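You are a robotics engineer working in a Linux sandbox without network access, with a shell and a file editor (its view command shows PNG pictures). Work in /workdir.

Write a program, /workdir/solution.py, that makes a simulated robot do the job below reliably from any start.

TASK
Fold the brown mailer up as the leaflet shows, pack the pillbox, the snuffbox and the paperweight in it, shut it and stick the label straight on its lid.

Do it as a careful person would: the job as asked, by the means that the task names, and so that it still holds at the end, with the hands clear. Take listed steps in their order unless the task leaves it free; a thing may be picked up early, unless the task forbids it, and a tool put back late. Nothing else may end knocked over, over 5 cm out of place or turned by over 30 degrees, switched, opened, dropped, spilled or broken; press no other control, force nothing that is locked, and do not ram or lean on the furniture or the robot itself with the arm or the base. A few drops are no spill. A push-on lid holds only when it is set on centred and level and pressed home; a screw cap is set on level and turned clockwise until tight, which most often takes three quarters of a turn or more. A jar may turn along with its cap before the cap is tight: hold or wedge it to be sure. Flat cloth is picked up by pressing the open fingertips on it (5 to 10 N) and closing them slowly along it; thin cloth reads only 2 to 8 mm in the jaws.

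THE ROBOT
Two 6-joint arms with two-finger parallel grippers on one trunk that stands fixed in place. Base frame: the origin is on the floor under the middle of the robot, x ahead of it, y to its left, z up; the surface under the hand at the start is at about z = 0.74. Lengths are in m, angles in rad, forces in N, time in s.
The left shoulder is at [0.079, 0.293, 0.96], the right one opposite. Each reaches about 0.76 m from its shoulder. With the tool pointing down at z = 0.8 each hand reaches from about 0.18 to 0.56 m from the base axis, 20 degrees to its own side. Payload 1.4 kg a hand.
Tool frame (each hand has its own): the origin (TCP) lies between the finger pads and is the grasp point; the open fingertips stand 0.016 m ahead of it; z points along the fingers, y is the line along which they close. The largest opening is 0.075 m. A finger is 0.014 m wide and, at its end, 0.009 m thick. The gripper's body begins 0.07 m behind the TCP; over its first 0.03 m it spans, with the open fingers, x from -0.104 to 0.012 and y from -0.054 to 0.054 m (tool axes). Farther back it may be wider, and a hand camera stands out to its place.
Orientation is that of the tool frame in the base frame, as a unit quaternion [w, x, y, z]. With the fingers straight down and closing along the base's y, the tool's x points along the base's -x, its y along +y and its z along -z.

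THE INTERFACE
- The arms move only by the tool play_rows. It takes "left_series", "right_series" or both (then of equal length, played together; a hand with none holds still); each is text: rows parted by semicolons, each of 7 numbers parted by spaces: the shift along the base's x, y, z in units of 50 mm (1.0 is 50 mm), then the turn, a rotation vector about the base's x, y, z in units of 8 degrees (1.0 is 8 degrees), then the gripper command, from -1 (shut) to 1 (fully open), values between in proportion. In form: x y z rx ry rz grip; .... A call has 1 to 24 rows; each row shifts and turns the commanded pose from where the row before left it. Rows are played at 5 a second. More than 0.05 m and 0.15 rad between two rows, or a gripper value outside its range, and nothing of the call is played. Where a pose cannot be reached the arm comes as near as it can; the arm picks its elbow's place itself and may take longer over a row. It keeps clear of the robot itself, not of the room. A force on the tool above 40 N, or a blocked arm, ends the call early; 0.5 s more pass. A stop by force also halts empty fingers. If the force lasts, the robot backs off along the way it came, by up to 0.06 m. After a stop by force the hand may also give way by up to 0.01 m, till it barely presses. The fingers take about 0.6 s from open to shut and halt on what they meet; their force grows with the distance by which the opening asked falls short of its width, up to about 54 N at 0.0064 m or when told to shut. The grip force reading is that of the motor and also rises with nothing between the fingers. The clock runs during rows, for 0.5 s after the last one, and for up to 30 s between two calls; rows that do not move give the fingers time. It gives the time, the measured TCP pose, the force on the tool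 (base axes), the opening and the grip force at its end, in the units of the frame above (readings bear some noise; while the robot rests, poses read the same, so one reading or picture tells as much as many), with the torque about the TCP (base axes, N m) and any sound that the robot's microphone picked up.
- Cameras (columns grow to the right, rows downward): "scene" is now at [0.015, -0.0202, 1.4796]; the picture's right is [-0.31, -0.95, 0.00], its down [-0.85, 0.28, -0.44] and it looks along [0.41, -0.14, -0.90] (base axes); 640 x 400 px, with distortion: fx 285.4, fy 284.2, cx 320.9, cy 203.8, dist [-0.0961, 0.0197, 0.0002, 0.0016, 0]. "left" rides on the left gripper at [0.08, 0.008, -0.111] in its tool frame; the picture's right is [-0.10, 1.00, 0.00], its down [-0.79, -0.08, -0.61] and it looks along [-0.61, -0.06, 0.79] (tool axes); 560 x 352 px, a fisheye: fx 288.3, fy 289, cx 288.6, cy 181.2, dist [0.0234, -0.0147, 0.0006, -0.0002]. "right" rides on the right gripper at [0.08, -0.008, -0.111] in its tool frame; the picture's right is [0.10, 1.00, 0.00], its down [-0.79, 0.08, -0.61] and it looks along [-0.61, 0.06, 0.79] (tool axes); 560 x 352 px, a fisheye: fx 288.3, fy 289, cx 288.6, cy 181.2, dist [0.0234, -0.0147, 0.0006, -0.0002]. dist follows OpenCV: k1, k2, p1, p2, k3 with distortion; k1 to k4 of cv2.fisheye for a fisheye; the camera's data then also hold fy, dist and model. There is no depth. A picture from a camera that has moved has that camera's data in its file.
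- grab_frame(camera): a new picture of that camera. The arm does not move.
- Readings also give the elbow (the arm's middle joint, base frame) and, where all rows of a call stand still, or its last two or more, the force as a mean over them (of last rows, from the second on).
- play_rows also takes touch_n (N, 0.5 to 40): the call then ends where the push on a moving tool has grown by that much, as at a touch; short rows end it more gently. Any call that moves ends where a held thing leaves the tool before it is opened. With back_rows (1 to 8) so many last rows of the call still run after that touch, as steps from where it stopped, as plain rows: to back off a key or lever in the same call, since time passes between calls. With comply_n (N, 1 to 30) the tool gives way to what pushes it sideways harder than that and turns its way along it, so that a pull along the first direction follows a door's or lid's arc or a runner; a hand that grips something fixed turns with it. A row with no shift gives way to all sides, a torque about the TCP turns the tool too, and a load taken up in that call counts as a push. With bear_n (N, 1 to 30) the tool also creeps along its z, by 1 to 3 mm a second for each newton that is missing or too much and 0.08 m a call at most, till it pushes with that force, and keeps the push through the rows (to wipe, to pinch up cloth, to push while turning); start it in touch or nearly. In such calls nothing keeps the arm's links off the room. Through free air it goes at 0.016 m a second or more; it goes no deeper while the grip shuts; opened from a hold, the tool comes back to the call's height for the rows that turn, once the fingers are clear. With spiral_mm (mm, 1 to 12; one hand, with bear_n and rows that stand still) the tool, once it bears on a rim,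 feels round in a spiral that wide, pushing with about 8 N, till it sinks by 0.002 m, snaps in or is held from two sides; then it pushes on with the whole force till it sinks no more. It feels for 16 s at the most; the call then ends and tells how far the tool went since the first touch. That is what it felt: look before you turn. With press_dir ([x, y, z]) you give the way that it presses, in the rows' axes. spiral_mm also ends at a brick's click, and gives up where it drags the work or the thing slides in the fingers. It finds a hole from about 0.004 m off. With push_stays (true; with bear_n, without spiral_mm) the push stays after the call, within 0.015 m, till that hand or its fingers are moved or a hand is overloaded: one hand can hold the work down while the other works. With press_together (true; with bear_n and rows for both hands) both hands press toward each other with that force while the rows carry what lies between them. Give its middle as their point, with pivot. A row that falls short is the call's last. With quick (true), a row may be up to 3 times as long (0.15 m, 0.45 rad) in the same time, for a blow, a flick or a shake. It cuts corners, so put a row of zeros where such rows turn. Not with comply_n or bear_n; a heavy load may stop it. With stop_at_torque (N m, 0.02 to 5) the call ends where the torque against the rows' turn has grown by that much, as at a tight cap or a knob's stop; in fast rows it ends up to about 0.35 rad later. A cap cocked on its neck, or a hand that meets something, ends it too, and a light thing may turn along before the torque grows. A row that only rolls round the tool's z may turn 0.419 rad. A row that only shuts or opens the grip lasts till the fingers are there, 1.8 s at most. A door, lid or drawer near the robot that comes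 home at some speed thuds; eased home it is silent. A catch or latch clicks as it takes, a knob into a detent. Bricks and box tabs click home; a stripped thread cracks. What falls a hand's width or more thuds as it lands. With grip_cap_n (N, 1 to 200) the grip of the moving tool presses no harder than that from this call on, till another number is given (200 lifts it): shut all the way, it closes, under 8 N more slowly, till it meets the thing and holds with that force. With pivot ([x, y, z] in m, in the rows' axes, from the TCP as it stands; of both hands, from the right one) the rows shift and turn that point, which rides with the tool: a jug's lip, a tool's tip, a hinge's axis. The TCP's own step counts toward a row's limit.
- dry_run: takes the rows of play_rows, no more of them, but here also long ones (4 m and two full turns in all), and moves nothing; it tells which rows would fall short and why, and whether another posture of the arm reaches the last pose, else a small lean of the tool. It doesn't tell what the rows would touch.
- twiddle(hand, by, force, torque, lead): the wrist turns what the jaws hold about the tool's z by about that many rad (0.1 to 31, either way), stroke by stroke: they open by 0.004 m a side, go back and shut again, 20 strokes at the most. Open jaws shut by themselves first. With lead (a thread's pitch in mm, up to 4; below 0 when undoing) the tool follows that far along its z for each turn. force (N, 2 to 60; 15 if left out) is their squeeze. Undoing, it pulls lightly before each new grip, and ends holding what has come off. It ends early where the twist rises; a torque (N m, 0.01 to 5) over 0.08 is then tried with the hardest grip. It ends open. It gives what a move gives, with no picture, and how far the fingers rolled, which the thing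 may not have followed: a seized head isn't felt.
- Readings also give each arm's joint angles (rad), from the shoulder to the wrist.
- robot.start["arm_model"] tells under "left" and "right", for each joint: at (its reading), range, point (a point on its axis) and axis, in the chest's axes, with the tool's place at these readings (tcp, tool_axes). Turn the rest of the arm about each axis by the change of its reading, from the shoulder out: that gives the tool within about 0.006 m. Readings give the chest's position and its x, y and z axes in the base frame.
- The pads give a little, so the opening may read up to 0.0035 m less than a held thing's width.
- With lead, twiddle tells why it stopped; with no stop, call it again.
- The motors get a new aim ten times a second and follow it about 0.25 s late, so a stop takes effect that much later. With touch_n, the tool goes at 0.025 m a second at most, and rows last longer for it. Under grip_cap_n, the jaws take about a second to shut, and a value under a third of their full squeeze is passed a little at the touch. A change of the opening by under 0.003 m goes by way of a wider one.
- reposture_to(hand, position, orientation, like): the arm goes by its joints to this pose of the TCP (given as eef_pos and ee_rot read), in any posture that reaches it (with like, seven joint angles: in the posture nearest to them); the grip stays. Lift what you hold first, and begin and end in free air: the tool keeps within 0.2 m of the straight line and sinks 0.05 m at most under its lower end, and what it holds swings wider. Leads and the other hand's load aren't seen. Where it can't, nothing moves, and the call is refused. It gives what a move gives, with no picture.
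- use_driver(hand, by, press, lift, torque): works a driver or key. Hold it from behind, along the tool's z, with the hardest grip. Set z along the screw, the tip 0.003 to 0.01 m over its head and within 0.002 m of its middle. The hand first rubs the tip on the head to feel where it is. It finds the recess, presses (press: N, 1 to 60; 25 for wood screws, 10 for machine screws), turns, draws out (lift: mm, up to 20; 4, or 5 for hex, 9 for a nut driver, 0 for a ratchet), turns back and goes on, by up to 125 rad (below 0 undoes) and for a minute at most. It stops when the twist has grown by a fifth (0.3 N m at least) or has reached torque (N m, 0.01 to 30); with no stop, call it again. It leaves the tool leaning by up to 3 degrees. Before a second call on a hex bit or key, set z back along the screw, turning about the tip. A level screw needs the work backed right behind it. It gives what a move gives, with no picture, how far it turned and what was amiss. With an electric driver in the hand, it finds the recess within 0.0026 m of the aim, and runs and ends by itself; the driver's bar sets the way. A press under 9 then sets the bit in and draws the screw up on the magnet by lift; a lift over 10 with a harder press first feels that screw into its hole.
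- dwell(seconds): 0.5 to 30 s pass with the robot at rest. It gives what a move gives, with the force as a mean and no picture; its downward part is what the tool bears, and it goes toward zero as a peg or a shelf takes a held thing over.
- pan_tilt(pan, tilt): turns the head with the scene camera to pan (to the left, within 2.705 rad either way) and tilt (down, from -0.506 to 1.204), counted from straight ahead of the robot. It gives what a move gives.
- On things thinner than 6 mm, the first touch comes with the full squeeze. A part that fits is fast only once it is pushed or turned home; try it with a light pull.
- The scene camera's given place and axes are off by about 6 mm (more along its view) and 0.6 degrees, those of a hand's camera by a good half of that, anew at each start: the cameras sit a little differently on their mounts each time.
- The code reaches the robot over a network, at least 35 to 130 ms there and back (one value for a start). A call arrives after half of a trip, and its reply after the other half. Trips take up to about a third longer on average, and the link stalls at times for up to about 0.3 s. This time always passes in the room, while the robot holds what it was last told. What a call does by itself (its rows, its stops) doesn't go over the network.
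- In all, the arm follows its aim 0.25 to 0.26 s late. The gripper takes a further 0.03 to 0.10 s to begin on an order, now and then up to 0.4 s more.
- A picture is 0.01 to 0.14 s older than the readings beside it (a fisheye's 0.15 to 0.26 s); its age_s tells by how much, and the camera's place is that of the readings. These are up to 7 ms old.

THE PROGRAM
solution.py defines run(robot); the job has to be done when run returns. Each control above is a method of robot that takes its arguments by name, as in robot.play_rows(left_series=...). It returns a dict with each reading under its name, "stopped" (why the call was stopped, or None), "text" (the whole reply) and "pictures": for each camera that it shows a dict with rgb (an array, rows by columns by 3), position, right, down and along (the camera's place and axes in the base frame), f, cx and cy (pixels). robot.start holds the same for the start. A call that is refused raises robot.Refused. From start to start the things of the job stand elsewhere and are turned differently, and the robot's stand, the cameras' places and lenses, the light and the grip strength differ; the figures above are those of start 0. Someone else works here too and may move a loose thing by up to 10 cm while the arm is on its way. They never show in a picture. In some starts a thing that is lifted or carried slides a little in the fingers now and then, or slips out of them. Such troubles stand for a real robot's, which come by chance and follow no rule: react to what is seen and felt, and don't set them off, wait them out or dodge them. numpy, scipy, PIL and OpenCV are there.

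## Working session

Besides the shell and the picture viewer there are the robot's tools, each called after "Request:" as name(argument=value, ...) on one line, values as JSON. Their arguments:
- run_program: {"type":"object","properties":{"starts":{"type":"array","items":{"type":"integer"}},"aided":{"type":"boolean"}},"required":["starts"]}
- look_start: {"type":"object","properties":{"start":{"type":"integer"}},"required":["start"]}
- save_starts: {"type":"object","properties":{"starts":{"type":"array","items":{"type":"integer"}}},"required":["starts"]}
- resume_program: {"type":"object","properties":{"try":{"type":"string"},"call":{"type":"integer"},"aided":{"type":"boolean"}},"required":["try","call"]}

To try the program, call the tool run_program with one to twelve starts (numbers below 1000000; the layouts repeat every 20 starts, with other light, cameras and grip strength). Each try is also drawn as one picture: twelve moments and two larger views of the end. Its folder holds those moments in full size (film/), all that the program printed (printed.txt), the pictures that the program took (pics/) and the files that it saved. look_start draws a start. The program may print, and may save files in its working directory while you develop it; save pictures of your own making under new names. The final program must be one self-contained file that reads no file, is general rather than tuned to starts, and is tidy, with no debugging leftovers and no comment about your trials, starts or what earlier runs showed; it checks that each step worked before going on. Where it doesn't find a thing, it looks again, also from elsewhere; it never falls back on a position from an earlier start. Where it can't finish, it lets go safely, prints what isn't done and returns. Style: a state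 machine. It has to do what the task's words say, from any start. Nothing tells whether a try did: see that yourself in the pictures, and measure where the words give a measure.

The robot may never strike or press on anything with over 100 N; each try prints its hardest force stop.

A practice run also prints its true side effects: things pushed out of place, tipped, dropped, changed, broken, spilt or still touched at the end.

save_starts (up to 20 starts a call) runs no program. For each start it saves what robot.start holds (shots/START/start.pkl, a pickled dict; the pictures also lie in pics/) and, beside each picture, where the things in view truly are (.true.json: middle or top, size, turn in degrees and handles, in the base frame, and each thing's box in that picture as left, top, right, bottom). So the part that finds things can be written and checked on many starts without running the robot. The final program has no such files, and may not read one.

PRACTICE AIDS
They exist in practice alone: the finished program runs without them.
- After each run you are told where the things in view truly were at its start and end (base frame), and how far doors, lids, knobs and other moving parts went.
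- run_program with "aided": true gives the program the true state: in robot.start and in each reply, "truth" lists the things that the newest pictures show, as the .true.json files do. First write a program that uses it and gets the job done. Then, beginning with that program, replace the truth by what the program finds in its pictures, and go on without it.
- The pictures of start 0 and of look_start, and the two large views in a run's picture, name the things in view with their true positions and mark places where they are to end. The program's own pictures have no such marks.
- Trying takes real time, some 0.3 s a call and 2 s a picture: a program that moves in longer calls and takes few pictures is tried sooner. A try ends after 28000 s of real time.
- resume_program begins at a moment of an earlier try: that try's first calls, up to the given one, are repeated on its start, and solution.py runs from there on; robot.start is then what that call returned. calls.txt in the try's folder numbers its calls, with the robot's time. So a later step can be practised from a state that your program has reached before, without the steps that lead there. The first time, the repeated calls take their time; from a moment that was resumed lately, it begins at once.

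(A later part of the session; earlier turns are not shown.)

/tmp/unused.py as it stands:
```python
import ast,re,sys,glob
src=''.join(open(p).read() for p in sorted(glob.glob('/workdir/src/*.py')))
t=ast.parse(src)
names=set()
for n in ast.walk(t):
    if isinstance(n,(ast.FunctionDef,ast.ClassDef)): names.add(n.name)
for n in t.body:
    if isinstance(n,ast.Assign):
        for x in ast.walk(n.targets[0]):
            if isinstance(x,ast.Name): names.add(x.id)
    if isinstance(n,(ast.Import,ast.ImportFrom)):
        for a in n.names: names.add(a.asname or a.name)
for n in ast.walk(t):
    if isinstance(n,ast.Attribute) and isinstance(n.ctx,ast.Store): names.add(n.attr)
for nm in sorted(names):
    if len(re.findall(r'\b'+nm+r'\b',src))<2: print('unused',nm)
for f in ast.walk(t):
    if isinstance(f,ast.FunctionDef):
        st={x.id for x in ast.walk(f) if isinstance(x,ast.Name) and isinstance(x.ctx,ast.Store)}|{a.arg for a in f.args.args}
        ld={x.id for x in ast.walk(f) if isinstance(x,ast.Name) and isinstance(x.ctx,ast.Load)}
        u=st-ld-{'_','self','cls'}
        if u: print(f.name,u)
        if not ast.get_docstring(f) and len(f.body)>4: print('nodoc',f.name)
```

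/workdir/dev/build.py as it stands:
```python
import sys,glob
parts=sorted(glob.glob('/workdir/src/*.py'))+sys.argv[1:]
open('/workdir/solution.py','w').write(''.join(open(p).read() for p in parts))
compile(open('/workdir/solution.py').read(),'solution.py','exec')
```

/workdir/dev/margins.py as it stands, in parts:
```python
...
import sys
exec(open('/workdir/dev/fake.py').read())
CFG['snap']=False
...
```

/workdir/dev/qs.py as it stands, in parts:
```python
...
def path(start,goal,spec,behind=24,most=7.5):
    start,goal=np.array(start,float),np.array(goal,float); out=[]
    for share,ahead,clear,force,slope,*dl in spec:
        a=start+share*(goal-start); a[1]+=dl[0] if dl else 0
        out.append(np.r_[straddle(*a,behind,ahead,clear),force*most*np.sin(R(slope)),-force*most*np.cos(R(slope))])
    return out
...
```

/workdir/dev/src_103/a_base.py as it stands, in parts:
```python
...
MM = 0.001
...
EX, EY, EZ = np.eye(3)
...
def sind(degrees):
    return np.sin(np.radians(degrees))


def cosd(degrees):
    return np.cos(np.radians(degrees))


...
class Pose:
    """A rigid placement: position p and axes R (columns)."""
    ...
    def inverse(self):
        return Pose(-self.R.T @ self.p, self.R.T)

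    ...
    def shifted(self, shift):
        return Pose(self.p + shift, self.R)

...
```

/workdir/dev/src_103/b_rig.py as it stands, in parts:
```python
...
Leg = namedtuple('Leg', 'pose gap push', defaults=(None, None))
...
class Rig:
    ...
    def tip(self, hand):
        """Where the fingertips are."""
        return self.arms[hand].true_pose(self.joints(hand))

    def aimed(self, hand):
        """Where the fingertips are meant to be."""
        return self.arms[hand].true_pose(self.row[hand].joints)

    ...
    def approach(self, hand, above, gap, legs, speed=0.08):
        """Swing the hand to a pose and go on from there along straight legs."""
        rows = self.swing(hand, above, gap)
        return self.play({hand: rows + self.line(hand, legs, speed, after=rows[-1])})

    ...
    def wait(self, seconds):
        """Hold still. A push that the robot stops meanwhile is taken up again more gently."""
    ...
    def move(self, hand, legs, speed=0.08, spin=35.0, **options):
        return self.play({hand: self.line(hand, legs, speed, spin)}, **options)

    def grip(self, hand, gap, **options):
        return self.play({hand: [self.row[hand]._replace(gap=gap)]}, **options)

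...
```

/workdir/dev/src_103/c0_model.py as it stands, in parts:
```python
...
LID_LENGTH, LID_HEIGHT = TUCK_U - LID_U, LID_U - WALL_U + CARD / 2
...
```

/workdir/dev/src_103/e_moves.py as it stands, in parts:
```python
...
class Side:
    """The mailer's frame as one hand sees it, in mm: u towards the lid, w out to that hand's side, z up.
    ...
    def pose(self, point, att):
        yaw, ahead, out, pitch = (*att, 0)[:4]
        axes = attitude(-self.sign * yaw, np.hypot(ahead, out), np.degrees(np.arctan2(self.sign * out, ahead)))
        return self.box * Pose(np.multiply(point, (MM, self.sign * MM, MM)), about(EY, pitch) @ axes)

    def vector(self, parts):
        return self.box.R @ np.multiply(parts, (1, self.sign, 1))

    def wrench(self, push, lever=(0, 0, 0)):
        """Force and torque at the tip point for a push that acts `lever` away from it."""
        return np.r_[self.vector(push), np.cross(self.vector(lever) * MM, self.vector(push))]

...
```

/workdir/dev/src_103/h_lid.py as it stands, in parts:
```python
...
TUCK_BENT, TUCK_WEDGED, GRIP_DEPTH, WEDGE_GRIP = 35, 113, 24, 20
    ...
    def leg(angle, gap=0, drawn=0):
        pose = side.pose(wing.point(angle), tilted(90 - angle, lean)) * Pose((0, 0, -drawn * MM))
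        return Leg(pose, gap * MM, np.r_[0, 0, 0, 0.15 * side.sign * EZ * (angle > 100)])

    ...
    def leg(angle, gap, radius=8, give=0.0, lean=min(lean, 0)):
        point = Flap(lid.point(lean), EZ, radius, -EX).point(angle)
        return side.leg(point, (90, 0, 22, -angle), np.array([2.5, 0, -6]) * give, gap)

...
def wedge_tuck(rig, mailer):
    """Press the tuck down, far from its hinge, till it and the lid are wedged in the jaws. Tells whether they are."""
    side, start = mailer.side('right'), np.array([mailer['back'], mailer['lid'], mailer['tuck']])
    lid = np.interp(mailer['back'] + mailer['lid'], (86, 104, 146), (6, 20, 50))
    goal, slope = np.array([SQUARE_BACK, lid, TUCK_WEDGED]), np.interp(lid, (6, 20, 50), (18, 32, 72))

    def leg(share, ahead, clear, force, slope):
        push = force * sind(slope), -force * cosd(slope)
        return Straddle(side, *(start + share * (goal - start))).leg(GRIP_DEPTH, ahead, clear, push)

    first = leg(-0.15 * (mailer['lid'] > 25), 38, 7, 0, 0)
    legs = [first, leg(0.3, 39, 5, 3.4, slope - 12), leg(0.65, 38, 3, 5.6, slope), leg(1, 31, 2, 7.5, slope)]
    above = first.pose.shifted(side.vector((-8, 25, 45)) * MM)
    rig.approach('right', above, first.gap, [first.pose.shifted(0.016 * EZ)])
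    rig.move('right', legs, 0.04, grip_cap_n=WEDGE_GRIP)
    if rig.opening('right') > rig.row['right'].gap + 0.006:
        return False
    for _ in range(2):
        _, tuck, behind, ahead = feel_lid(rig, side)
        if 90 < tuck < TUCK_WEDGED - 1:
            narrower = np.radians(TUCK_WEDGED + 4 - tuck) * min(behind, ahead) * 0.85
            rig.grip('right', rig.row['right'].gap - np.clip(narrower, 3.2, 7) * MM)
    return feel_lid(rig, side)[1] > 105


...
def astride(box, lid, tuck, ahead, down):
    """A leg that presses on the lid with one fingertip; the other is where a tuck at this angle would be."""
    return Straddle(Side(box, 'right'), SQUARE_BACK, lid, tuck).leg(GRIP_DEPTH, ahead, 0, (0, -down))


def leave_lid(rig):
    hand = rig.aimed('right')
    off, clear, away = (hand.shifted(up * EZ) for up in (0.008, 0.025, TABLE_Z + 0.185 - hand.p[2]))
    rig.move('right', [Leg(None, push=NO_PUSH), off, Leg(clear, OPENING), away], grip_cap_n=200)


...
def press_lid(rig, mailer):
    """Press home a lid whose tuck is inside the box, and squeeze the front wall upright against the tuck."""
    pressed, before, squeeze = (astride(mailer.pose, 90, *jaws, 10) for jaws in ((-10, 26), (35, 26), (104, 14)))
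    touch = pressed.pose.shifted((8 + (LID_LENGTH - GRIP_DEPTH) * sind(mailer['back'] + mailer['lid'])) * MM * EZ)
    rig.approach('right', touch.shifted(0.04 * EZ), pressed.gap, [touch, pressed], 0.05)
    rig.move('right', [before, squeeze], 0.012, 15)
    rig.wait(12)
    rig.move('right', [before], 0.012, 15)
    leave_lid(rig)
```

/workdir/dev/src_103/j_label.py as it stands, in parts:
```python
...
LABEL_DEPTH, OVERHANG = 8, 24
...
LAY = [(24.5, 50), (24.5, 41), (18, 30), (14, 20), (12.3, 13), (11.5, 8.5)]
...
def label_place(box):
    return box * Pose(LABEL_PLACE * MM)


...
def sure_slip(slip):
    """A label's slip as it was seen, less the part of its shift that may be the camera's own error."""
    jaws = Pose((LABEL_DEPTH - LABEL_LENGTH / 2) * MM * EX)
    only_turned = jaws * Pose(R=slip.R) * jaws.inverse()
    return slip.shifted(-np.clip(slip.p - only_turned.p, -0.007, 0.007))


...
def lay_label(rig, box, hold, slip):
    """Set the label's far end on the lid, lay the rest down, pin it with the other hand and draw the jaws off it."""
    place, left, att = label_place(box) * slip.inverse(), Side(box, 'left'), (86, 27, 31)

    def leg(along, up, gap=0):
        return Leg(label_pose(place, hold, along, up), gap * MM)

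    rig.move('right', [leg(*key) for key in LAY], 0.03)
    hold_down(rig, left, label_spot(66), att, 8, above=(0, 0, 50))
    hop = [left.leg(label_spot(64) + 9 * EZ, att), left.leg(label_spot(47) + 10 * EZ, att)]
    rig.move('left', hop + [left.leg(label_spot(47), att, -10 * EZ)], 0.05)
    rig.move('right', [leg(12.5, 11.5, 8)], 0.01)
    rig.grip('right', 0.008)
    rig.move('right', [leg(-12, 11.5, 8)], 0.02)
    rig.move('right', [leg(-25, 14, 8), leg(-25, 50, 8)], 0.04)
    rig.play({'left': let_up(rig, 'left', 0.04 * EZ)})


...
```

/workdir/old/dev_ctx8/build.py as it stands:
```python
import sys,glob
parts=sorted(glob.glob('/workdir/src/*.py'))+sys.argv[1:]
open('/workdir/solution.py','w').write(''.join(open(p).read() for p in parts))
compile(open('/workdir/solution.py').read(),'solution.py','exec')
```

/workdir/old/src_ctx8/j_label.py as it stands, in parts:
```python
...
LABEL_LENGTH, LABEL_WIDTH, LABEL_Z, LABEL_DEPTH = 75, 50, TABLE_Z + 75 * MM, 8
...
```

```bash
cd /workdir && python3 - <<'E'
import sys
sys.path.insert(0,'/workdir/dev'); from sub import sub
sub('src/h_lid.py',
('''    """Press home a lid whose tuck is inside the box, and squeeze the front wall upright against the tuck."""
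    pressed, before, squeeze = (astride(mailer.pose, 90, *jaws, 10) for jaws in ((-10, 26), (35, 26), (104, 14)))
    touch = pressed.pose.shifted((8 + (LID_LENGTH - GRIP_DEPTH) * sind(mailer['back'] + mailer['lid'])) * MM * EZ)
    rig.approach('right', touch.shifted(0.04 * EZ), pressed.gap, [touch, pressed], 0.05)
    rig.move('right', [before, squeeze], 0.012, 15)
    rig.wait(12)
    rig.move('right', [before], 0.012, 15)
    leave_lid(rig)''',
'''    """Press home a lid whose tuck is inside the box, and draw it forwards till the tuck bears on the front wall.

    That wall is first squeezed upright, unless it is the back wall alone that leans.
    """
    side = mailer.side('right')
    pressed, before, squeeze = (astride(mailer.pose, 90, *jaws, 10) for jaws in ((-10, 26), (35, 26), (104, 14)))
    drawn = Leg(before.pose.shifted(side.vector(-6 * EX) * MM), before.gap, before.push + side.wrench(-2 * EX))
    height = 8 + (LID_LENGTH - GRIP_DEPTH) * sind(mailer['back'] + mailer['lid'])
    touch = pressed.pose.shifted(side.vector((LID_HEIGHT * cosd(mailer['back']), 0, height)) * MM)
    rig.approach('right', touch.shifted(0.04 * EZ), pressed.gap, [touch, pressed], 0.05)
    if mailer['back'] > 88 or mailer['front'] < 86.5:
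        rig.move('right', [before, squeeze], 0.012, 15)
        rig.wait(8)
    rig.move('right', [drawn], 0.012, 15)
    rig.wait(6)
    leave_lid(rig)'''),
('''    first = leg(-0.15 * (mailer['lid'] > 25), 38, 7, 0, 0)
    legs = [first, leg(0.3, 39, 5, 3.4, slope - 12), leg(0.65, 38, 3, 5.6, slope), leg(1, 31, 2, 7.5, slope)]
''','''    first, last = leg(-0.15 * (mailer['lid'] > 25), 38, 7, 0, 0), leg(1, 31, 2, 7.5, slope)
    last = last._replace(gap=last.gap + np.interp(lid, (6, 12), (3, 0.5)) * MM)
    legs = [first, leg(0.3, 39, 5, 3.4, slope - 12), leg(0.65, 38, 3, 5.6, slope), last]
'''),
('''        if 90 < tuck < TUCK_WEDGED - 1:
            narrower = np.radians(TUCK_WEDGED + 4 - tuck)''','''        if 90 < tuck < TUCK_WEDGED + 3:
            narrower = np.radians(TUCK_WEDGED + 8 - tuck)'''),
)
sub('src/j_label.py',
('''    """A label's slip as it was seen, less the part of its shift that may be the camera's own error."""
    jaws = Pose((LABEL_DEPTH - LABEL_LENGTH / 2) * MM * EX)
    only_turned = jaws * Pose(R=slip.R) * jaws.inverse()
    return slip.shifted(-np.clip(slip.p - only_turned.p, -0.007, 0.007))''',
'''    """A label's slip as it was seen, less the part of it that may be the camera's own error."""
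    jaws = Pose((LABEL_DEPTH - LABEL_LENGTH / 2) * MM * EX)
    turned = jaws * Pose(R=slip.R) * jaws.inverse()
    shift = slip.p - turned.p
    return (turned if abs(slip.yaw) > 9 else Pose()).shifted(shift - np.clip(shift, -0.007, 0.007))'''),
('''    rig.move('right', [leg(*key) for key in LAY], 0.03)
''','''    rig.move('right', [leg(*key) for key in LAY], 0.03)
    propped = (rig.tip('right').p[2] - rig.aimed('right').p[2]) / MM
    clear = 11.5 + np.clip(1.5 * propped - 2, 0, 9)
'''),
('''    rig.move('right', [leg(12.5, 11.5, 8)], 0.01)
    rig.grip('right', 0.008)
    rig.move('right', [leg(-12, 11.5, 8)], 0.02)
    rig.move('right', [leg(-25, 14, 8), leg(-25, 50, 8)], 0.04)''',
'''    rig.move('right', [leg(12.5, clear, 8)], 0.01)
    rig.grip('right', 0.008)
    rig.move('right', [leg(-12, clear, 8)], 0.02)
    rig.move('right', [leg(-25, clear + 2.5, 8), leg(-25, 50, 8)], 0.04)'''),
)
E
grep -n "LID_HEIGHT *[,=]" src/a_base.py src/c0_model.py | head -3; grep -h "lay_label:1[134]" runs/103_start232/log.txt runs/102_start172/log.txt runs/096_start172/log.txt runs/101_start1007/log.txt runs/096_start167/log.txt | cut -c1-110
```

```text
src/c0_model.py:9:LID_LENGTH, LID_HEIGHT = TUCK_U - LID_U, LID_U - WALL_U + CARD / 2
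  503 lay_label:11  r[-20  27  74] d[-3 -1 -5] g8/0 | F=89 B=91 lid=91 tuck=88 Lw=89 Rw=89 | (422.7 -5.2 30.0)
  505 lay_label:13  r[-44  24  73] d[-4  1 -4] g8/0 | F=84 B=91 lid=91 tuck=88 Lw=89 Rw=89 | (422.6 -5.2 29.9)
  506 lay_label:14  r[-60  27 107] d[-1 -1  1] g8/0 | F=84 B=91 lid=91 tuck=88 Lw=89 Rw=89 | (422.6 -5.2 29.9)
  522 lay_label:11  r[-22  27  74] d[-1 -1 -5] g7 | F=89 B=91 lid=91 tuck=88 Lw=89 Rw=89 | (420.4 -7.8 29.0)
  524 lay_label:13  r[-43  25  74] d[-4  1 -5] g7 | F=83 B=91 lid=91 tuck=88 Lw=89 Rw=89 | (420.4 -7.8 29.0)
  525 lay_label:14  r[-59  27 106] d[-1 -1  2] g7 | F=83 B=91 lid=91 tuck=88 Lw=89 Rw=89 | (420.4 -7.8 29.0)
  507 lay_label:11  r[-25  27  74] d[ 2  0 -5] g8 | F=89 B=91 lid=91 tuck=88 Lw=89 Rw=89 | (418.7 -7.2 28.5)
  509 lay_label:13  r[-64  30 109] d[ 3 -2 -2] g8 | F=89 B=91 lid=91 tuck=88 Lw=89 Rw=89 | (418.7 -7.3 28.5)
  510 lay_label:14  l[ 12 -26  93] d[0 0 5] g0 | F=89 B=91 lid=91 tuck=88 Lw=89 Rw=89 | (418.7 -7.3 28.5)
  529 lay_label:11  r[-22  26  73] d[-1  0 -4] g8 | F=89 B=91 lid=91 tuck=88 Lw=89 Rw=89 | (430.1 -8.5 29.8)
  531 lay_label:13  r[-45  27  73] d[-3  0 -4] g8 | F=89 B=91 lid=91 tuck=88 Lw=89 Rw=89 | (430.1 -8.5 29.8)
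  532 lay_label:14  r[-63  27 106] d[3 0 2] g8 | F=89 B=91 lid=91 tuck=88 Lw=89 Rw=89 | (430.1 -8.5 29.8)
  519 lay_label:11  r[-15  27  72] d[ 0 -1 -3] g7 | F=89 B=91 lid=91 tuck=88 Lw=89 Rw=89 | (421.1 -5.0 29.5)
  521 lay_label:13  r[-55  27 105] d[ 3 -1  2] g7 | F=89 B=91 lid=91 tuck=88 Lw=89 Rw=89 | (421.0 -5.1 29.4)
  522 lay_label:14  l[ 10 -27  96] d[1 1 2] g0 | F=89 B=91 lid=91 tuck=88 Lw=89 Rw=89 | (421.0 -5.1 29.4)
```

```bash
cd /workdir && python3 - <<'E'
import sys
sys.path.insert(0,'/workdir/dev'); from sub import sub
sub('src/j_label.py',
('''    propped = (rig.tip('right').p[2] - rig.aimed('right').p[2]) / MM
    clear = 11.5 + np.clip(1.5 * propped - 2, 0, 9)
''',''),
('''    """Set the label's far end on the lid, lay the rest down, pin it with the other hand and draw the jaws off it."""
    place, left, att = label_place(box) * slip.inverse(), Side(box, 'left'), (86, 27, 31)
''','''    """Set the label's far end on the lid, lay the rest down, pin it with the other hand and draw the jaws off it.

    Slanted jaws are drawn off higher up, since their broad side would drag the front wall open.
    """
    place, left, att = label_place(box) * slip.inverse(), Side(box, 'left'), (86, 27, 31)
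    clear = np.interp(abs(hold.slant), (10, 30), (11.5, 19.5))
'''))
E
python3 dev/build.py dev/harness.py dev/x1.py && (timeout 280 python3 dev/dry.py 12 > /tmp/d12.txt 2>&1 & timeout 280 python3 dev/dry.py 1 > /tmp/d1.txt 2>&1; wait); tail -5 /tmp/d12.txt /tmp/d1.txt
```

```text
tail: option used in invalid context -- 5
```

```bash
cd /workdir && tail -n 6 /tmp/d12.txt | cut -c1-250; tail -n 6 /tmp/d1.txt | cut -c1-250; awk 'length>120{print FILENAME": "FNR}' src/*.py; python3 /tmp/unused.py
```

```text
    detour shut_lid hold_down left 11 13
shut_lid/hold_down:7                   l.card 0(tip/front)
take_label/take_label:3                r.block 1(finger)
take_label/take_label:4                r.block 4(finger)
stick_label/hold_down:7                l.card -2(tip/lid)
layout 12 middle 0.122 Hold(roll=90, slant=0, pitch=55) []
fold_wings/fold_wing:13                r.lim 5(j4) cmd 11(body) real 11(body)
    detour fold_tuck fly right 14 16
    detour shut_lid hold_down left 11 13
shut_lid/hold_down:7                   l.card 0(tip/front)
stick_label/hold_down:7                l.card -2(tip/lid)
layout 1 middle 0.139 Hold(roll=90, slant=0, pitch=55) []
unused __getitem__
unused __mul__
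nodoc __init__
nodoc __init__
nodoc __init__
nodoc leg
nodoc __init__
nodoc find_blank
nodoc centre_blank
nodoc lift_back_wall
nodoc lift_front_wall
nodoc fold_tuck
nodoc turn_box
nodoc take_label
nodoc stick_label
```

```bash
cd /workdir && cp -r src dev/src_104 && python3 dev/build.py && cp solution.py dev/solution_104.py && wc -l solution.py && grep -c "truth\|pickle\|open(" solution.py; python3 -c "import ast;ast.parse(open('solution.py').read())"
```

```text
2659 solution.py
0
```

Request:
run_program(starts=[1020,1021,1022,1023,1024,1025,1026,1027,1028,1029,1030,1031])

```text
start 1020: the program ran to its end; ended at 1138 s after 558 calls; force stops 3, the hardest at 40 N; side effects: none; picture: runs/104_start1020/film.png
truly, at the start (base frame, m): brown mailer middle [0.33, -0.073, 0.741], turned -83.0 degrees; pillbox middle [0.241, 0.11, 0.751], turned -53.0 degrees; brown mailer inside top [0.333, -0.073, 0.743], turned -83.0 degrees; snuffbox middle [0.573, 0.23, 0.751], turned 42.0 degrees; paperweight middle [0.346, 0.192, 0.751], turned 153.0 degrees; label middle [0.425, -0.435, 0.815], turned -109.0 degrees; brown mailer left inner wall middle [0.308, 0.113, 0.742], turned to 0.0 degrees (shut 90.0, open 0.0); brown mailer left wall top middle [0.311, 0.083, 0.741], turned to -0.0 degrees (shut 90.0, open 0.0); brown mailer right front ear middle [0.266, -0.199, 0.741], turned to -0.0 degrees (shut 90.0, open 0.0); brown mailer right outer wall middle [0.344, -0.198, 0.741], turned to -0.0 degrees (shut 90.0, open 0.0); brown mailer left outer wall middle [0.315, 0.052, 0.741], turned to -0.0 degrees (shut 90.0, open 0.0); brown mailer front wall middle [0.251, -0.082, 0.742], turned to 0.0 degrees (shut 90.0, open 0.0); brown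 mailer right wall top middle [0.348, -0.229, 0.741], turned to -0.0 degrees (shut 90.0, open 0.0); brown mailer left back ear middle [0.393, 0.052, 0.741], turned to 0.0 degrees (shut 90.0, open 0.0); brown mailer left front ear middle [0.239, 0.035, 0.742], turned to 0.0 degrees (shut 90.0, open 0.0); brown mailer right back ear middle [0.42, -0.181, 0.741], turned to 0.0 degrees (shut 90.0, open 0.0)
truly, at the end (base frame, m): label middle [0.435, -0.026, 0.796], turned -61.0 degrees; label feeder middle [0.468, -0.45, 0.777], turned -109.0 degrees; brown mailer left wall top middle [0.375, 0.079, 0.797], turned to 83.6 degrees (shut 90.0, open 0.0); brown mailer left outer wall middle [0.374, 0.082, 0.769], turned to 89.5 degrees (shut 90.0, open 0.0); brown mailer left inner wall middle [0.377, 0.075, 0.771], turned to 95.6 degrees (shut 90.0, open 0.0); brown mailer left lid wing middle [0.38, 0.072, 0.774], turned to 88.9 degrees (shut 90.0, open 0.0); brown mailer right wall top middle [0.47, -0.087, 0.797], turned to 82.5 degrees (shut 90.0, open 0.0); brown mailer right outer wall middle [0.471, -0.09, 0.769], turned to 89.5 degrees (shut 90.0, open 0.0); brown mailer right inner wall middle [0.468, -0.083, 0.771], turned to 96.7 degrees (shut 90.0, open 0.0)
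truly, parts that move: brown mailer left inner wall turns from 90 (shut) to 0 (open) degrees: 0 at the start, 0 to 110.4 on the way, 95.6 at the end; brown mailer left wall top turns from 90 (shut) to 0 (open) degrees: -0 at the start, -0.7 to 99.3 on the way, 83.6 at the end; brown mailer right front ear turns from 90 (shut) to 0 (open) degrees: -0 at the start, -25.9 to 145.7 on the way, 89.4 at the end; brown mailer right outer wall turns from 90 (shut) to 0 (open) degrees: -0 at the start, -0.1 to 90.6 on the way, 89.5 at the end; brown mailer left outer wall turns from 90 (shut) to 0 (open) degrees: -0 at the start, -0 to 90.6 on the way, 89.5 at the end; brown mailer front wall turns from 90 (shut) to 0 (open) degrees: 0 at the start, 0 to 147.5 on the way, 89 at the end; brown mailer right wall top turns from 90 (shut) to 0 (open) degrees: -0 at the start, -0.5 to 98.4 on the way, 82.5 at the end; brown mailer left back ear turns from 90 (shut) to 0 (open) degrees: 0 at the start, -39.3 to 145 on the way, 89.4 at the end
The mailer is folded, packed, shut and labelled.

start 1021: the program ran to its end; ended at 1092 s after 525 calls; force stops 0; side effects: none; picture: runs/104_start1021/film.png
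truly, at the start (base frame, m): brown mailer middle [0.332, 0.015, 0.741], turned -101.0 degrees; pillbox middle [0.419, 0.37, 0.751], turned -180.0 degrees; brown mailer inside top [0.336, 0.014, 0.743], turned -101.0 degrees; snuffbox middle [0.407, 0.28, 0.751], turned 41.0 degrees; paperweight middle [0.547, 0.294, 0.751], turned 164.0 degrees; label middle [0.478, -0.236, 0.815], turned -115.0 degrees; brown mailer front wall middle [0.254, 0.03, 0.741], turned to 0.0 degrees (shut 90.0, open 0.0); brown mailer right front ear middle [0.234, -0.086, 0.741], turned to -0.0 degrees (shut 90.0, open 0.0); brown mailer left inner wall middle [0.366, 0.199, 0.741], turned to -0.0 degrees (shut 90.0, open 0.0); brown mailer right outer wall middle [0.308, -0.109, 0.741], turned to -0.0 degrees (shut 90.0, open 0.0); brown mailer left wall top middle [0.361, 0.169, 0.741], turned to -0.0 degrees (shut 90.0, open 0.0); brown mailer right wall top middle [0.303, -0.139, 0.741], turned to -0.0 degrees (shut 90.0, open 0.0); brown mailer back wall middle [0.41, 0.0, 0.741], turned to -0.0 degrees (shut 90.0, open 0.0); brown mailer left outer wall middle [0.355, 0.139, 0.741], turned to -0.0 degrees (shut 90.0, open 0.0); brown mailer left front ear middle [0.277, 0.145, 0.741], turned to -0.0 degrees (shut 90.0, open 0.0); brown mailer right back ear middle [0.386, -0.115, 0.741], turned to 0.0 degrees (shut 90.0, open 0.0)
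truly, at the end (base frame, m): label middle [0.42, -0.023, 0.796], turned -61.0 degrees; label feeder middle [0.519, -0.256, 0.777], turned -115.0 degrees; brown mailer left wall top middle [0.363, 0.082, 0.797], turned to 81.0 degrees (shut 90.0, open 0.0); brown mailer left outer wall middle [0.362, 0.085, 0.769], turned to 89.6 degrees (shut 90.0, open 0.0); brown mailer left inner wall middle [0.365, 0.079, 0.771], turned to 98.1 degrees (shut 90.0, open 0.0); brown mailer left lid wing middle [0.367, 0.076, 0.774], turned to 88.9 degrees (shut 90.0, open 0.0); brown mailer right wall top middle [0.454, -0.085, 0.797], turned to 81.1 degrees (shut 90.0, open 0.0); brown mailer right outer wall middle [0.455, -0.088, 0.769], turned to 89.6 degrees (shut 90.0, open 0.0); brown mailer right inner wall middle [0.452, -0.082, 0.771], turned to 98.1 degrees (shut 90.0, open 0.0); brown mailer right lid wing middle [0.45, -0.078, 0.774], turned to 88.9 degrees (shut 90.0, open 0.0)
truly, parts that move: brown mailer front wall turns from 90 (shut) to 0 (open) degrees: 0 at the start, 0 to 146.9 on the way, 89 at the end; brown mailer right front ear turns from 90 (shut) to 0 (open) degrees: -0 at the start, -24 to 147.8 on the way, 89.4 at the end; brown mailer left inner wall turns from 90 (shut) to 0 (open) degrees: -0 at the start, -0.1 to 110 on the way, 98.1 at the end; brown mailer right outer wall turns from 90 (shut) to 0 (open) degrees: -0 at the start, -0 to 90.5 on the way, 89.6 at the end; brown mailer left wall top turns from 90 (shut) to 0 (open) degrees: -0 at the start, -0.9 to 99 on the way, 81 at the end; brown mailer right wall top turns from 90 (shut) to 0 (open) degrees: -0 at the start, -0.5 to 98.8 on the way, 81.1 at the end; brown mailer back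 wall turns from 90 (shut) to 0 (open) degrees: -0 at the start, -0 to 148.7 on the way, 91.4 at the end; brown mailer left outer wall turns from 90 (shut) to 0 (open) degrees: -0 at the start, -0.1 to 90.5 on the way, 89.6 at the end
The mailer is folded, packed, shut and labelled.

start 1022: the program ran to its end; ended at 1169 s after 577 calls; force stops 0; side effects: none; picture: runs/104_start1022/film.png
truly, at the start (base frame, m): brown mailer middle [0.262, -0.159, 0.741], turned -86.0 degrees; pillbox middle [0.466, 0.242, 0.751], turned 96.0 degrees; brown mailer inside top [0.266, -0.158, 0.743], turned -86.0 degrees; snuffbox middle [0.224, 0.207, 0.751], turned 72.0 degrees; paperweight middle [0.438, 0.104, 0.751], turned -84.0 degrees; label middle [0.438, -0.447, 0.815], turned -83.0 degrees; brown mailer right back ear middle [0.347, -0.271, 0.741], turned to 0.0 degrees (shut 90.0, open 0.0); brown mailer back wall middle [0.341, -0.154, 0.741], turned to -0.0 degrees (shut 90.0, open 0.0); brown mailer right lid wing middle [0.426, -0.255, 0.741], turned to 0.0 degrees (shut 90.0, open 0.0); brown mailer right outer wall middle [0.271, -0.284, 0.741], turned to -0.0 degrees (shut 90.0, open 0.0); brown mailer lid middle [0.419, -0.149, 0.741], turned to -0.0 degrees (shut 90.0, open 0.0); brown mailer right wall top middle [0.273, -0.315, 0.741], turned to -0.0 degrees (shut 90.0, open 0.0); brown mailer right inner wall middle [0.274, -0.345, 0.741], turned to 0.0 degrees (shut 90.0, open 0.0); brown mailer left inner wall middle [0.25, 0.028, 0.741], turned to -0.0 degrees (shut 90.0, open 0.0); brown mailer tuck flap middle [0.492, -0.144, 0.741], turned to -0.0 degrees (shut 90.0, open 0.0); brown mailer right front ear middle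 [0.193, -0.281, 0.741], turned to -0.0 degrees (shut 90.0, open 0.0)
truly, at the end (base frame, m): label middle [0.445, -0.032, 0.796], turned -61.0 degrees; label feeder middle [0.483, -0.442, 0.777], turned -83.0 degrees; brown mailer left wall top middle [0.381, 0.073, 0.797], turned to 82.5 degrees (shut 90.0, open 0.0); brown mailer left outer wall middle [0.38, 0.076, 0.769], turned to 89.5 degrees (shut 90.0, open 0.0); brown mailer left inner wall middle [0.383, 0.07, 0.771], turned to 96.7 degrees (shut 90.0, open 0.0); brown mailer left lid wing middle [0.386, 0.067, 0.774], turned to 88.9 degrees (shut 90.0, open 0.0); brown mailer right wall top middle [0.476, -0.092, 0.797], turned to 81.9 degrees (shut 90.0, open 0.0); brown mailer right outer wall middle [0.477, -0.095, 0.769], turned to 89.5 degrees (shut 90.0, open 0.0); brown mailer right inner wall middle [0.474, -0.089, 0.771], turned to 97.2 degrees (shut 90.0, open 0.0); brown mailer right lid wing middle [0.472, -0.085, 0.774], turned to 88.9 degrees (shut 90.0, open 0.0)
truly, parts that move: brown mailer right back ear turns from 90 (shut) to 0 (open) degrees: 0 at the start, -37.4 to 144.2 on the way, 89.5 at the end; brown mailer back wall turns from 90 (shut) to 0 (open) degrees: -0 at the start, -0 to 149 on the way, 91.4 at the end; brown mailer right lid wing turns from 90 (shut) to 0 (open) degrees: 0 at the start, -0.4 to 145.3 on the way, 88.9 at the end; brown mailer right outer wall turns from 90 (shut) to 0 (open) degrees: -0 at the start, -0 to 90.5 on the way, 89.5 at the end; brown mailer lid turns from 90 (shut) to 0 (open) degrees: -0 at the start, -1.8 to 91.4 on the way, 91.2 at the end; brown mailer right wall top turns from 90 (shut) to 0 (open) degrees: -0 at the start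, -0.5 to 98.3 on the way, 81.9 at the end; brown mailer right inner wall turns from 90 (shut) to 0 (open) degrees: 0 at the start, 0 to 109.2 on the way, 97.2 at the end; brown mailer left inner wall turns from 90 (shut) to 0 (open) degrees: -0 at the start, -0 to 109.4 on the way, 96.7 at the end
The mailer is folded, packed, shut and labelled.

start 1023: the program ran to its end; ended at 1085 s after 538 calls; force stops 0; side effects: none; picture: runs/104_start1023/film.png
truly, at the start (base frame, m): brown mailer middle [0.41, -0.106, 0.741], turned -65.0 degrees; pillbox middle [0.456, 0.249, 0.751], turned -122.0 degrees; brown mailer inside top [0.414, -0.104, 0.743], turned -65.0 degrees; snuffbox middle [0.718, 0.213, 0.751], turned 43.0 degrees; paperweight middle [0.605, 0.156, 0.751], turned -146.0 degrees; label middle [0.408, -0.481, 0.815], turned -69.0 degrees; brown mailer front wall middle [0.338, -0.139, 0.741], turned to 0.0 degrees (shut 90.0, open 0.0); brown mailer right front ear middle [0.388, -0.245, 0.741], turned to -0.0 degrees (shut 90.0, open 0.0); brown mailer right outer wall middle [0.463, -0.221, 0.741], turned to -0.0 degrees (shut 90.0, open 0.0); brown mailer right wall top middle [0.475, -0.249, 0.741], turned to -0.0 degrees (shut 90.0, open 0.0); brown mailer right inner wall middle [0.488, -0.276, 0.741], turned to 0.0 degrees (shut 90.0, open 0.0); brown mailer left front ear middle [0.291, -0.032, 0.741], turned to -0.0 degrees (shut 90.0, open 0.0); brown mailer back wall middle [0.482, -0.073, 0.741], turned to -0.0 degrees (shut 90.0, open 0.0); brown mailer right back ear middle [0.53, -0.18, 0.741], turned to 0.0 degrees (shut 90.0, open 0.0); brown mailer left outer wall middle [0.357, 0.008, 0.741],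 turned to -0.0 degrees (shut 90.0, open 0.0); brown mailer left wall top middle [0.345, 0.037, 0.741], turned to -0.0 degrees (shut 90.0, open 0.0)
truly, at the end (base frame, m): label middle [0.435, -0.031, 0.796], turned -61.0 degrees; label feeder middle [0.451, -0.465, 0.777], turned -69.0 degrees; brown mailer left wall top middle [0.374, 0.075, 0.797], turned to 81.2 degrees (shut 90.0, open 0.0); brown mailer left outer wall middle [0.372, 0.078, 0.769], turned to 89.6 degrees (shut 90.0, open 0.0); brown mailer left inner wall middle [0.375, 0.072, 0.771], turned to 98.0 degrees (shut 90.0, open 0.0); brown mailer left lid wing middle [0.378, 0.069, 0.774], turned to 88.9 degrees (shut 90.0, open 0.0); brown mailer right wall top middle [0.468, -0.09, 0.797], turned to 82.8 degrees (shut 90.0, open 0.0); brown mailer right outer wall middle [0.469, -0.093, 0.769], turned to 89.5 degrees (shut 90.0, open 0.0); brown mailer right inner wall middle [0.466, -0.087, 0.771], turned to 96.4 degrees (shut 90.0, open 0.0); brown mailer right lid wing middle [0.464, -0.083, 0.774], turned to 88.9 degrees (shut 90.0, open 0.0)
truly, parts that move: brown mailer front wall turns from 90 (shut) to 0 (open) degrees: 0 at the start, 0 to 146.2 on the way, 88.9 at the end; brown mailer right front ear turns from 90 (shut) to 0 (open) degrees: -0 at the start, -22.3 to 150.7 on the way, 89.4 at the end; brown mailer right outer wall turns from 90 (shut) to 0 (open) degrees: -0 at the start, -0 to 90.5 on the way, 89.5 at the end; brown mailer right wall top turns from 90 (shut) to 0 (open) degrees: -0 at the start, -0.5 to 99.3 on the way, 82.8 at the end; brown mailer right inner wall turns from 90 (shut) to 0 (open) degrees: 0 at the start, 0 to 111.1 on the way, 96.4 at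 the end; brown mailer left front ear turns from 90 (shut) to 0 (open) degrees: -0 at the start, -22.3 to 150 on the way, 89.4 at the end; brown mailer back wall turns from 90 (shut) to 0 (open) degrees: -0 at the start, -0 to 151.5 on the way, 91.4 at the end; brown mailer right back ear turns from 90 (shut) to 0 (open) degrees: 0 at the start, -46.3 to 148.2 on the way, 89.4 at the end
The mailer is folded, packed, shut and labelled.

start 1024: the program ran to its end; ended at 1152 s after 551 calls; force stops 0; side effects: none; picture: runs/104_start1024/film.png
truly, at the start (base frame, m): brown mailer middle [0.245, -0.082, 0.741], turned -72.0 degrees; pillbox middle [0.333, 0.146, 0.751], turned 63.0 degrees; brown mailer inside top [0.249, -0.081, 0.743], turned -72.0 degrees; snuffbox middle [0.218, 0.257, 0.751], turned -94.0 degrees; paperweight middle [0.431, 0.085, 0.751], turned 139.0 degrees; label middle [0.445, -0.456, 0.815], turned -68.0 degrees; brown mailer right back ear middle [0.355, -0.17, 0.741], turned to 0.0 degrees (shut 90.0, open 0.0); brown mailer right wall top middle [0.293, -0.231, 0.741], turned to -0.0 degrees (shut 90.0, open 0.0); brown mailer right inner wall middle [0.302, -0.26, 0.741], turned to 0.0 degrees (shut 90.0, open 0.0); brown mailer right lid wing middle [0.428, -0.136, 0.741], turned to 0.0 degrees (shut 90.0, open 0.0); brown mailer right outer wall middle [0.284, -0.202, 0.741], turned to -0.0 degrees (shut 90.0, open 0.0); brown mailer left back ear middle [0.283, 0.054, 0.741], turned to 0.0 degrees (shut 90.0, open 0.0); brown mailer left outer wall middle [0.207, 0.038, 0.741], turned to -0.0 degrees (shut 90.0, open 0.0); brown mailer left wall top middle [0.197, 0.067, 0.741], turned to -0.0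 degrees (shut 90.0, open 0.0); brown mailer back wall middle [0.321, -0.058, 0.741], turned to -0.0 degrees (shut 90.0, open 0.0); brown mailer left inner wall middle [0.188, 0.096, 0.741], turned to -0.0 degrees (shut 90.0, open 0.0)
truly, at the end (base frame, m): label middle [0.436, -0.018, 0.796], turned -61.0 degrees; label feeder middle [0.487, -0.438, 0.777], turned -67.0 degrees; brown mailer left wall top middle [0.377, 0.086, 0.797], turned to 83.6 degrees (shut 90.0, open 0.0); brown mailer left outer wall middle [0.375, 0.089, 0.769], turned to 89.5 degrees (shut 90.0, open 0.0); brown mailer left inner wall middle [0.379, 0.083, 0.771], turned to 95.6 degrees (shut 90.0, open 0.0); brown mailer left lid wing middle [0.381, 0.08, 0.774], turned to 88.9 degrees (shut 90.0, open 0.0); brown mailer right wall top middle [0.471, -0.079, 0.797], turned to 81.9 degrees (shut 90.0, open 0.0); brown mailer right outer wall middle [0.473, -0.082, 0.769], turned to 89.5 degrees (shut 90.0, open 0.0); brown mailer right inner wall middle [0.469, -0.076, 0.771], turned to 97.3 degrees (shut 90.0, open 0.0)
truly, parts that move: brown mailer right back ear turns from 90 (shut) to 0 (open) degrees: 0 at the start, -37.6 to 146.9 on the way, 89.4 at the end; brown mailer right wall top turns from 90 (shut) to 0 (open) degrees: -0 at the start, -0.5 to 99 on the way, 81.9 at the end; brown mailer right inner wall turns from 90 (shut) to 0 (open) degrees: 0 at the start, 0 to 110.7 on the way, 97.3 at the end; brown mailer right lid wing turns from 90 (shut) to 0 (open) degrees: 0 at the start, -0.3 to 146.5 on the way, 88.9 at the end; brown mailer right outer wall turns from 90 (shut) to 0 (open) degrees: -0 at the start, -0 to 90.5 on the way, 89.5 at the end; brown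 mailer left back ear turns from 90 (shut) to 0 (open) degrees: 0 at the start, -39.6 to 152.8 on the way, 89.4 at the end; brown mailer left outer wall turns from 90 (shut) to 0 (open) degrees: -0 at the start, -0.1 to 90.5 on the way, 89.5 at the end; brown mailer left wall top turns from 90 (shut) to 0 (open) degrees: -0 at the start, -0.9 to 99 on the way, 83.6 at the end
The mailer is folded, packed, shut and labelled.

start 1025: the program ran to its end; ended at 1102 s after 549 calls; force stops 2, the hardest at 40 N; side effects: none; picture: runs/104_start1025/film.png
truly, at the start (base frame, m): brown mailer middle [0.257, -0.151, 0.741], turned -115.0 degrees; pillbox middle [0.526, 0.141, 0.751], turned 35.0 degrees; brown mailer inside top [0.26, -0.153, 0.743], turned -115.0 degrees; snuffbox middle [0.26, 0.148, 0.751], turned 128.0 degrees; paperweight middle [0.482, 0.062, 0.751], turned 169.0 degrees; label middle [0.345, -0.448, 0.815], turned -75.0 degrees; brown mailer back wall middle [0.329, -0.184, 0.741], turned to -0.0 degrees (shut 90.0, open 0.0); brown mailer lid middle [0.399, -0.217, 0.741], turned to -0.0 degrees (shut 90.0, open 0.0); brown mailer right back ear middle [0.278, -0.29, 0.741], turned to 0.0 degrees (shut 90.0, open 0.0); brown mailer right lid wing middle [0.354, -0.314, 0.741], turned to 0.0 degrees (shut 90.0, open 0.0); brown mailer right outer wall middle [0.204, -0.265, 0.741], turned to -0.0 degrees (shut 90.0, open 0.0); brown mailer tuck flap middle [0.466, -0.248, 0.741], turned to -0.0 degrees (shut 90.0, open 0.0); brown mailer left back ear middle [0.377, -0.077, 0.741], turned to 0.0 degrees (shut 90.0, open 0.0); brown mailer left lid wing middle [0.444, -0.12, 0.741], turned to 0.0 degrees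 (shut 90.0, open 0.0); brown mailer right wall top middle [0.191, -0.293, 0.741], turned to -0.0 degrees (shut 90.0, open 0.0); brown mailer front wall middle [0.185, -0.118, 0.741], turned to 0.0 degrees (shut 90.0, open 0.0)
truly, at the end (base frame, m): label middle [0.44, -0.025, 0.797], turned -61.0 degrees; label feeder middle [0.389, -0.436, 0.777], turned -75.0 degrees; brown mailer left wall top middle [0.379, 0.081, 0.797], turned to 82.9 degrees (shut 90.0, open 0.0); brown mailer left outer wall middle [0.377, 0.084, 0.769], turned to 89.5 degrees (shut 90.0, open 0.0); brown mailer left inner wall middle [0.38, 0.078, 0.771], turned to 96.3 degrees (shut 90.0, open 0.0); brown mailer left lid wing middle [0.383, 0.074, 0.775], turned to 88.9 degrees (shut 90.0, open 0.0); brown mailer right wall top middle [0.472, -0.085, 0.797], turned to 79.8 degrees (shut 90.0, open 0.0); brown mailer right outer wall middle [0.474, -0.088, 0.769], turned to 89.6 degrees (shut 90.0, open 0.0); brown mailer right inner wall middle [0.47, -0.082, 0.771], turned to 99.3 degrees (shut 90.0, open 0.0)
truly, parts that move: brown mailer back wall turns from 90 (shut) to 0 (open) degrees: -0 at the start, -0 to 149.6 on the way, 91.4 at the end; brown mailer lid turns from 90 (shut) to 0 (open) degrees: -0 at the start, -1.8 to 91.4 on the way, 90.3 at the end; brown mailer right back ear turns from 90 (shut) to 0 (open) degrees: 0 at the start, -37.9 to 147.1 on the way, 89.4 at the end; brown mailer right lid wing turns from 90 (shut) to 0 (open) degrees: 0 at the start, -0.4 to 144.8 on the way, 88.9 at the end; brown mailer right outer wall turns from 90 (shut) to 0 (open) degrees: -0 at the start, -0 to 90.6 on the way, 89.6 at the end; brown mailer tuck flap turns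 from 90 (shut) to 0 (open) degrees: -0 at the start, -15.4 to 138.7 on the way, 89.2 at the end; brown mailer left back ear turns from 90 (shut) to 0 (open) degrees: 0 at the start, -41 to 148.7 on the way, 89.4 at the end; brown mailer left lid wing turns from 90 (shut) to 0 (open) degrees: 0 at the start, 0 to 143.9 on the way, 88.9 at the end
The mailer is folded, packed, shut and labelled.

start 1026: the program ran to its end; ended at 1088 s after 544 calls; force stops 2, the hardest at 40 N; side effects: none; picture: runs/104_start1026/film.png
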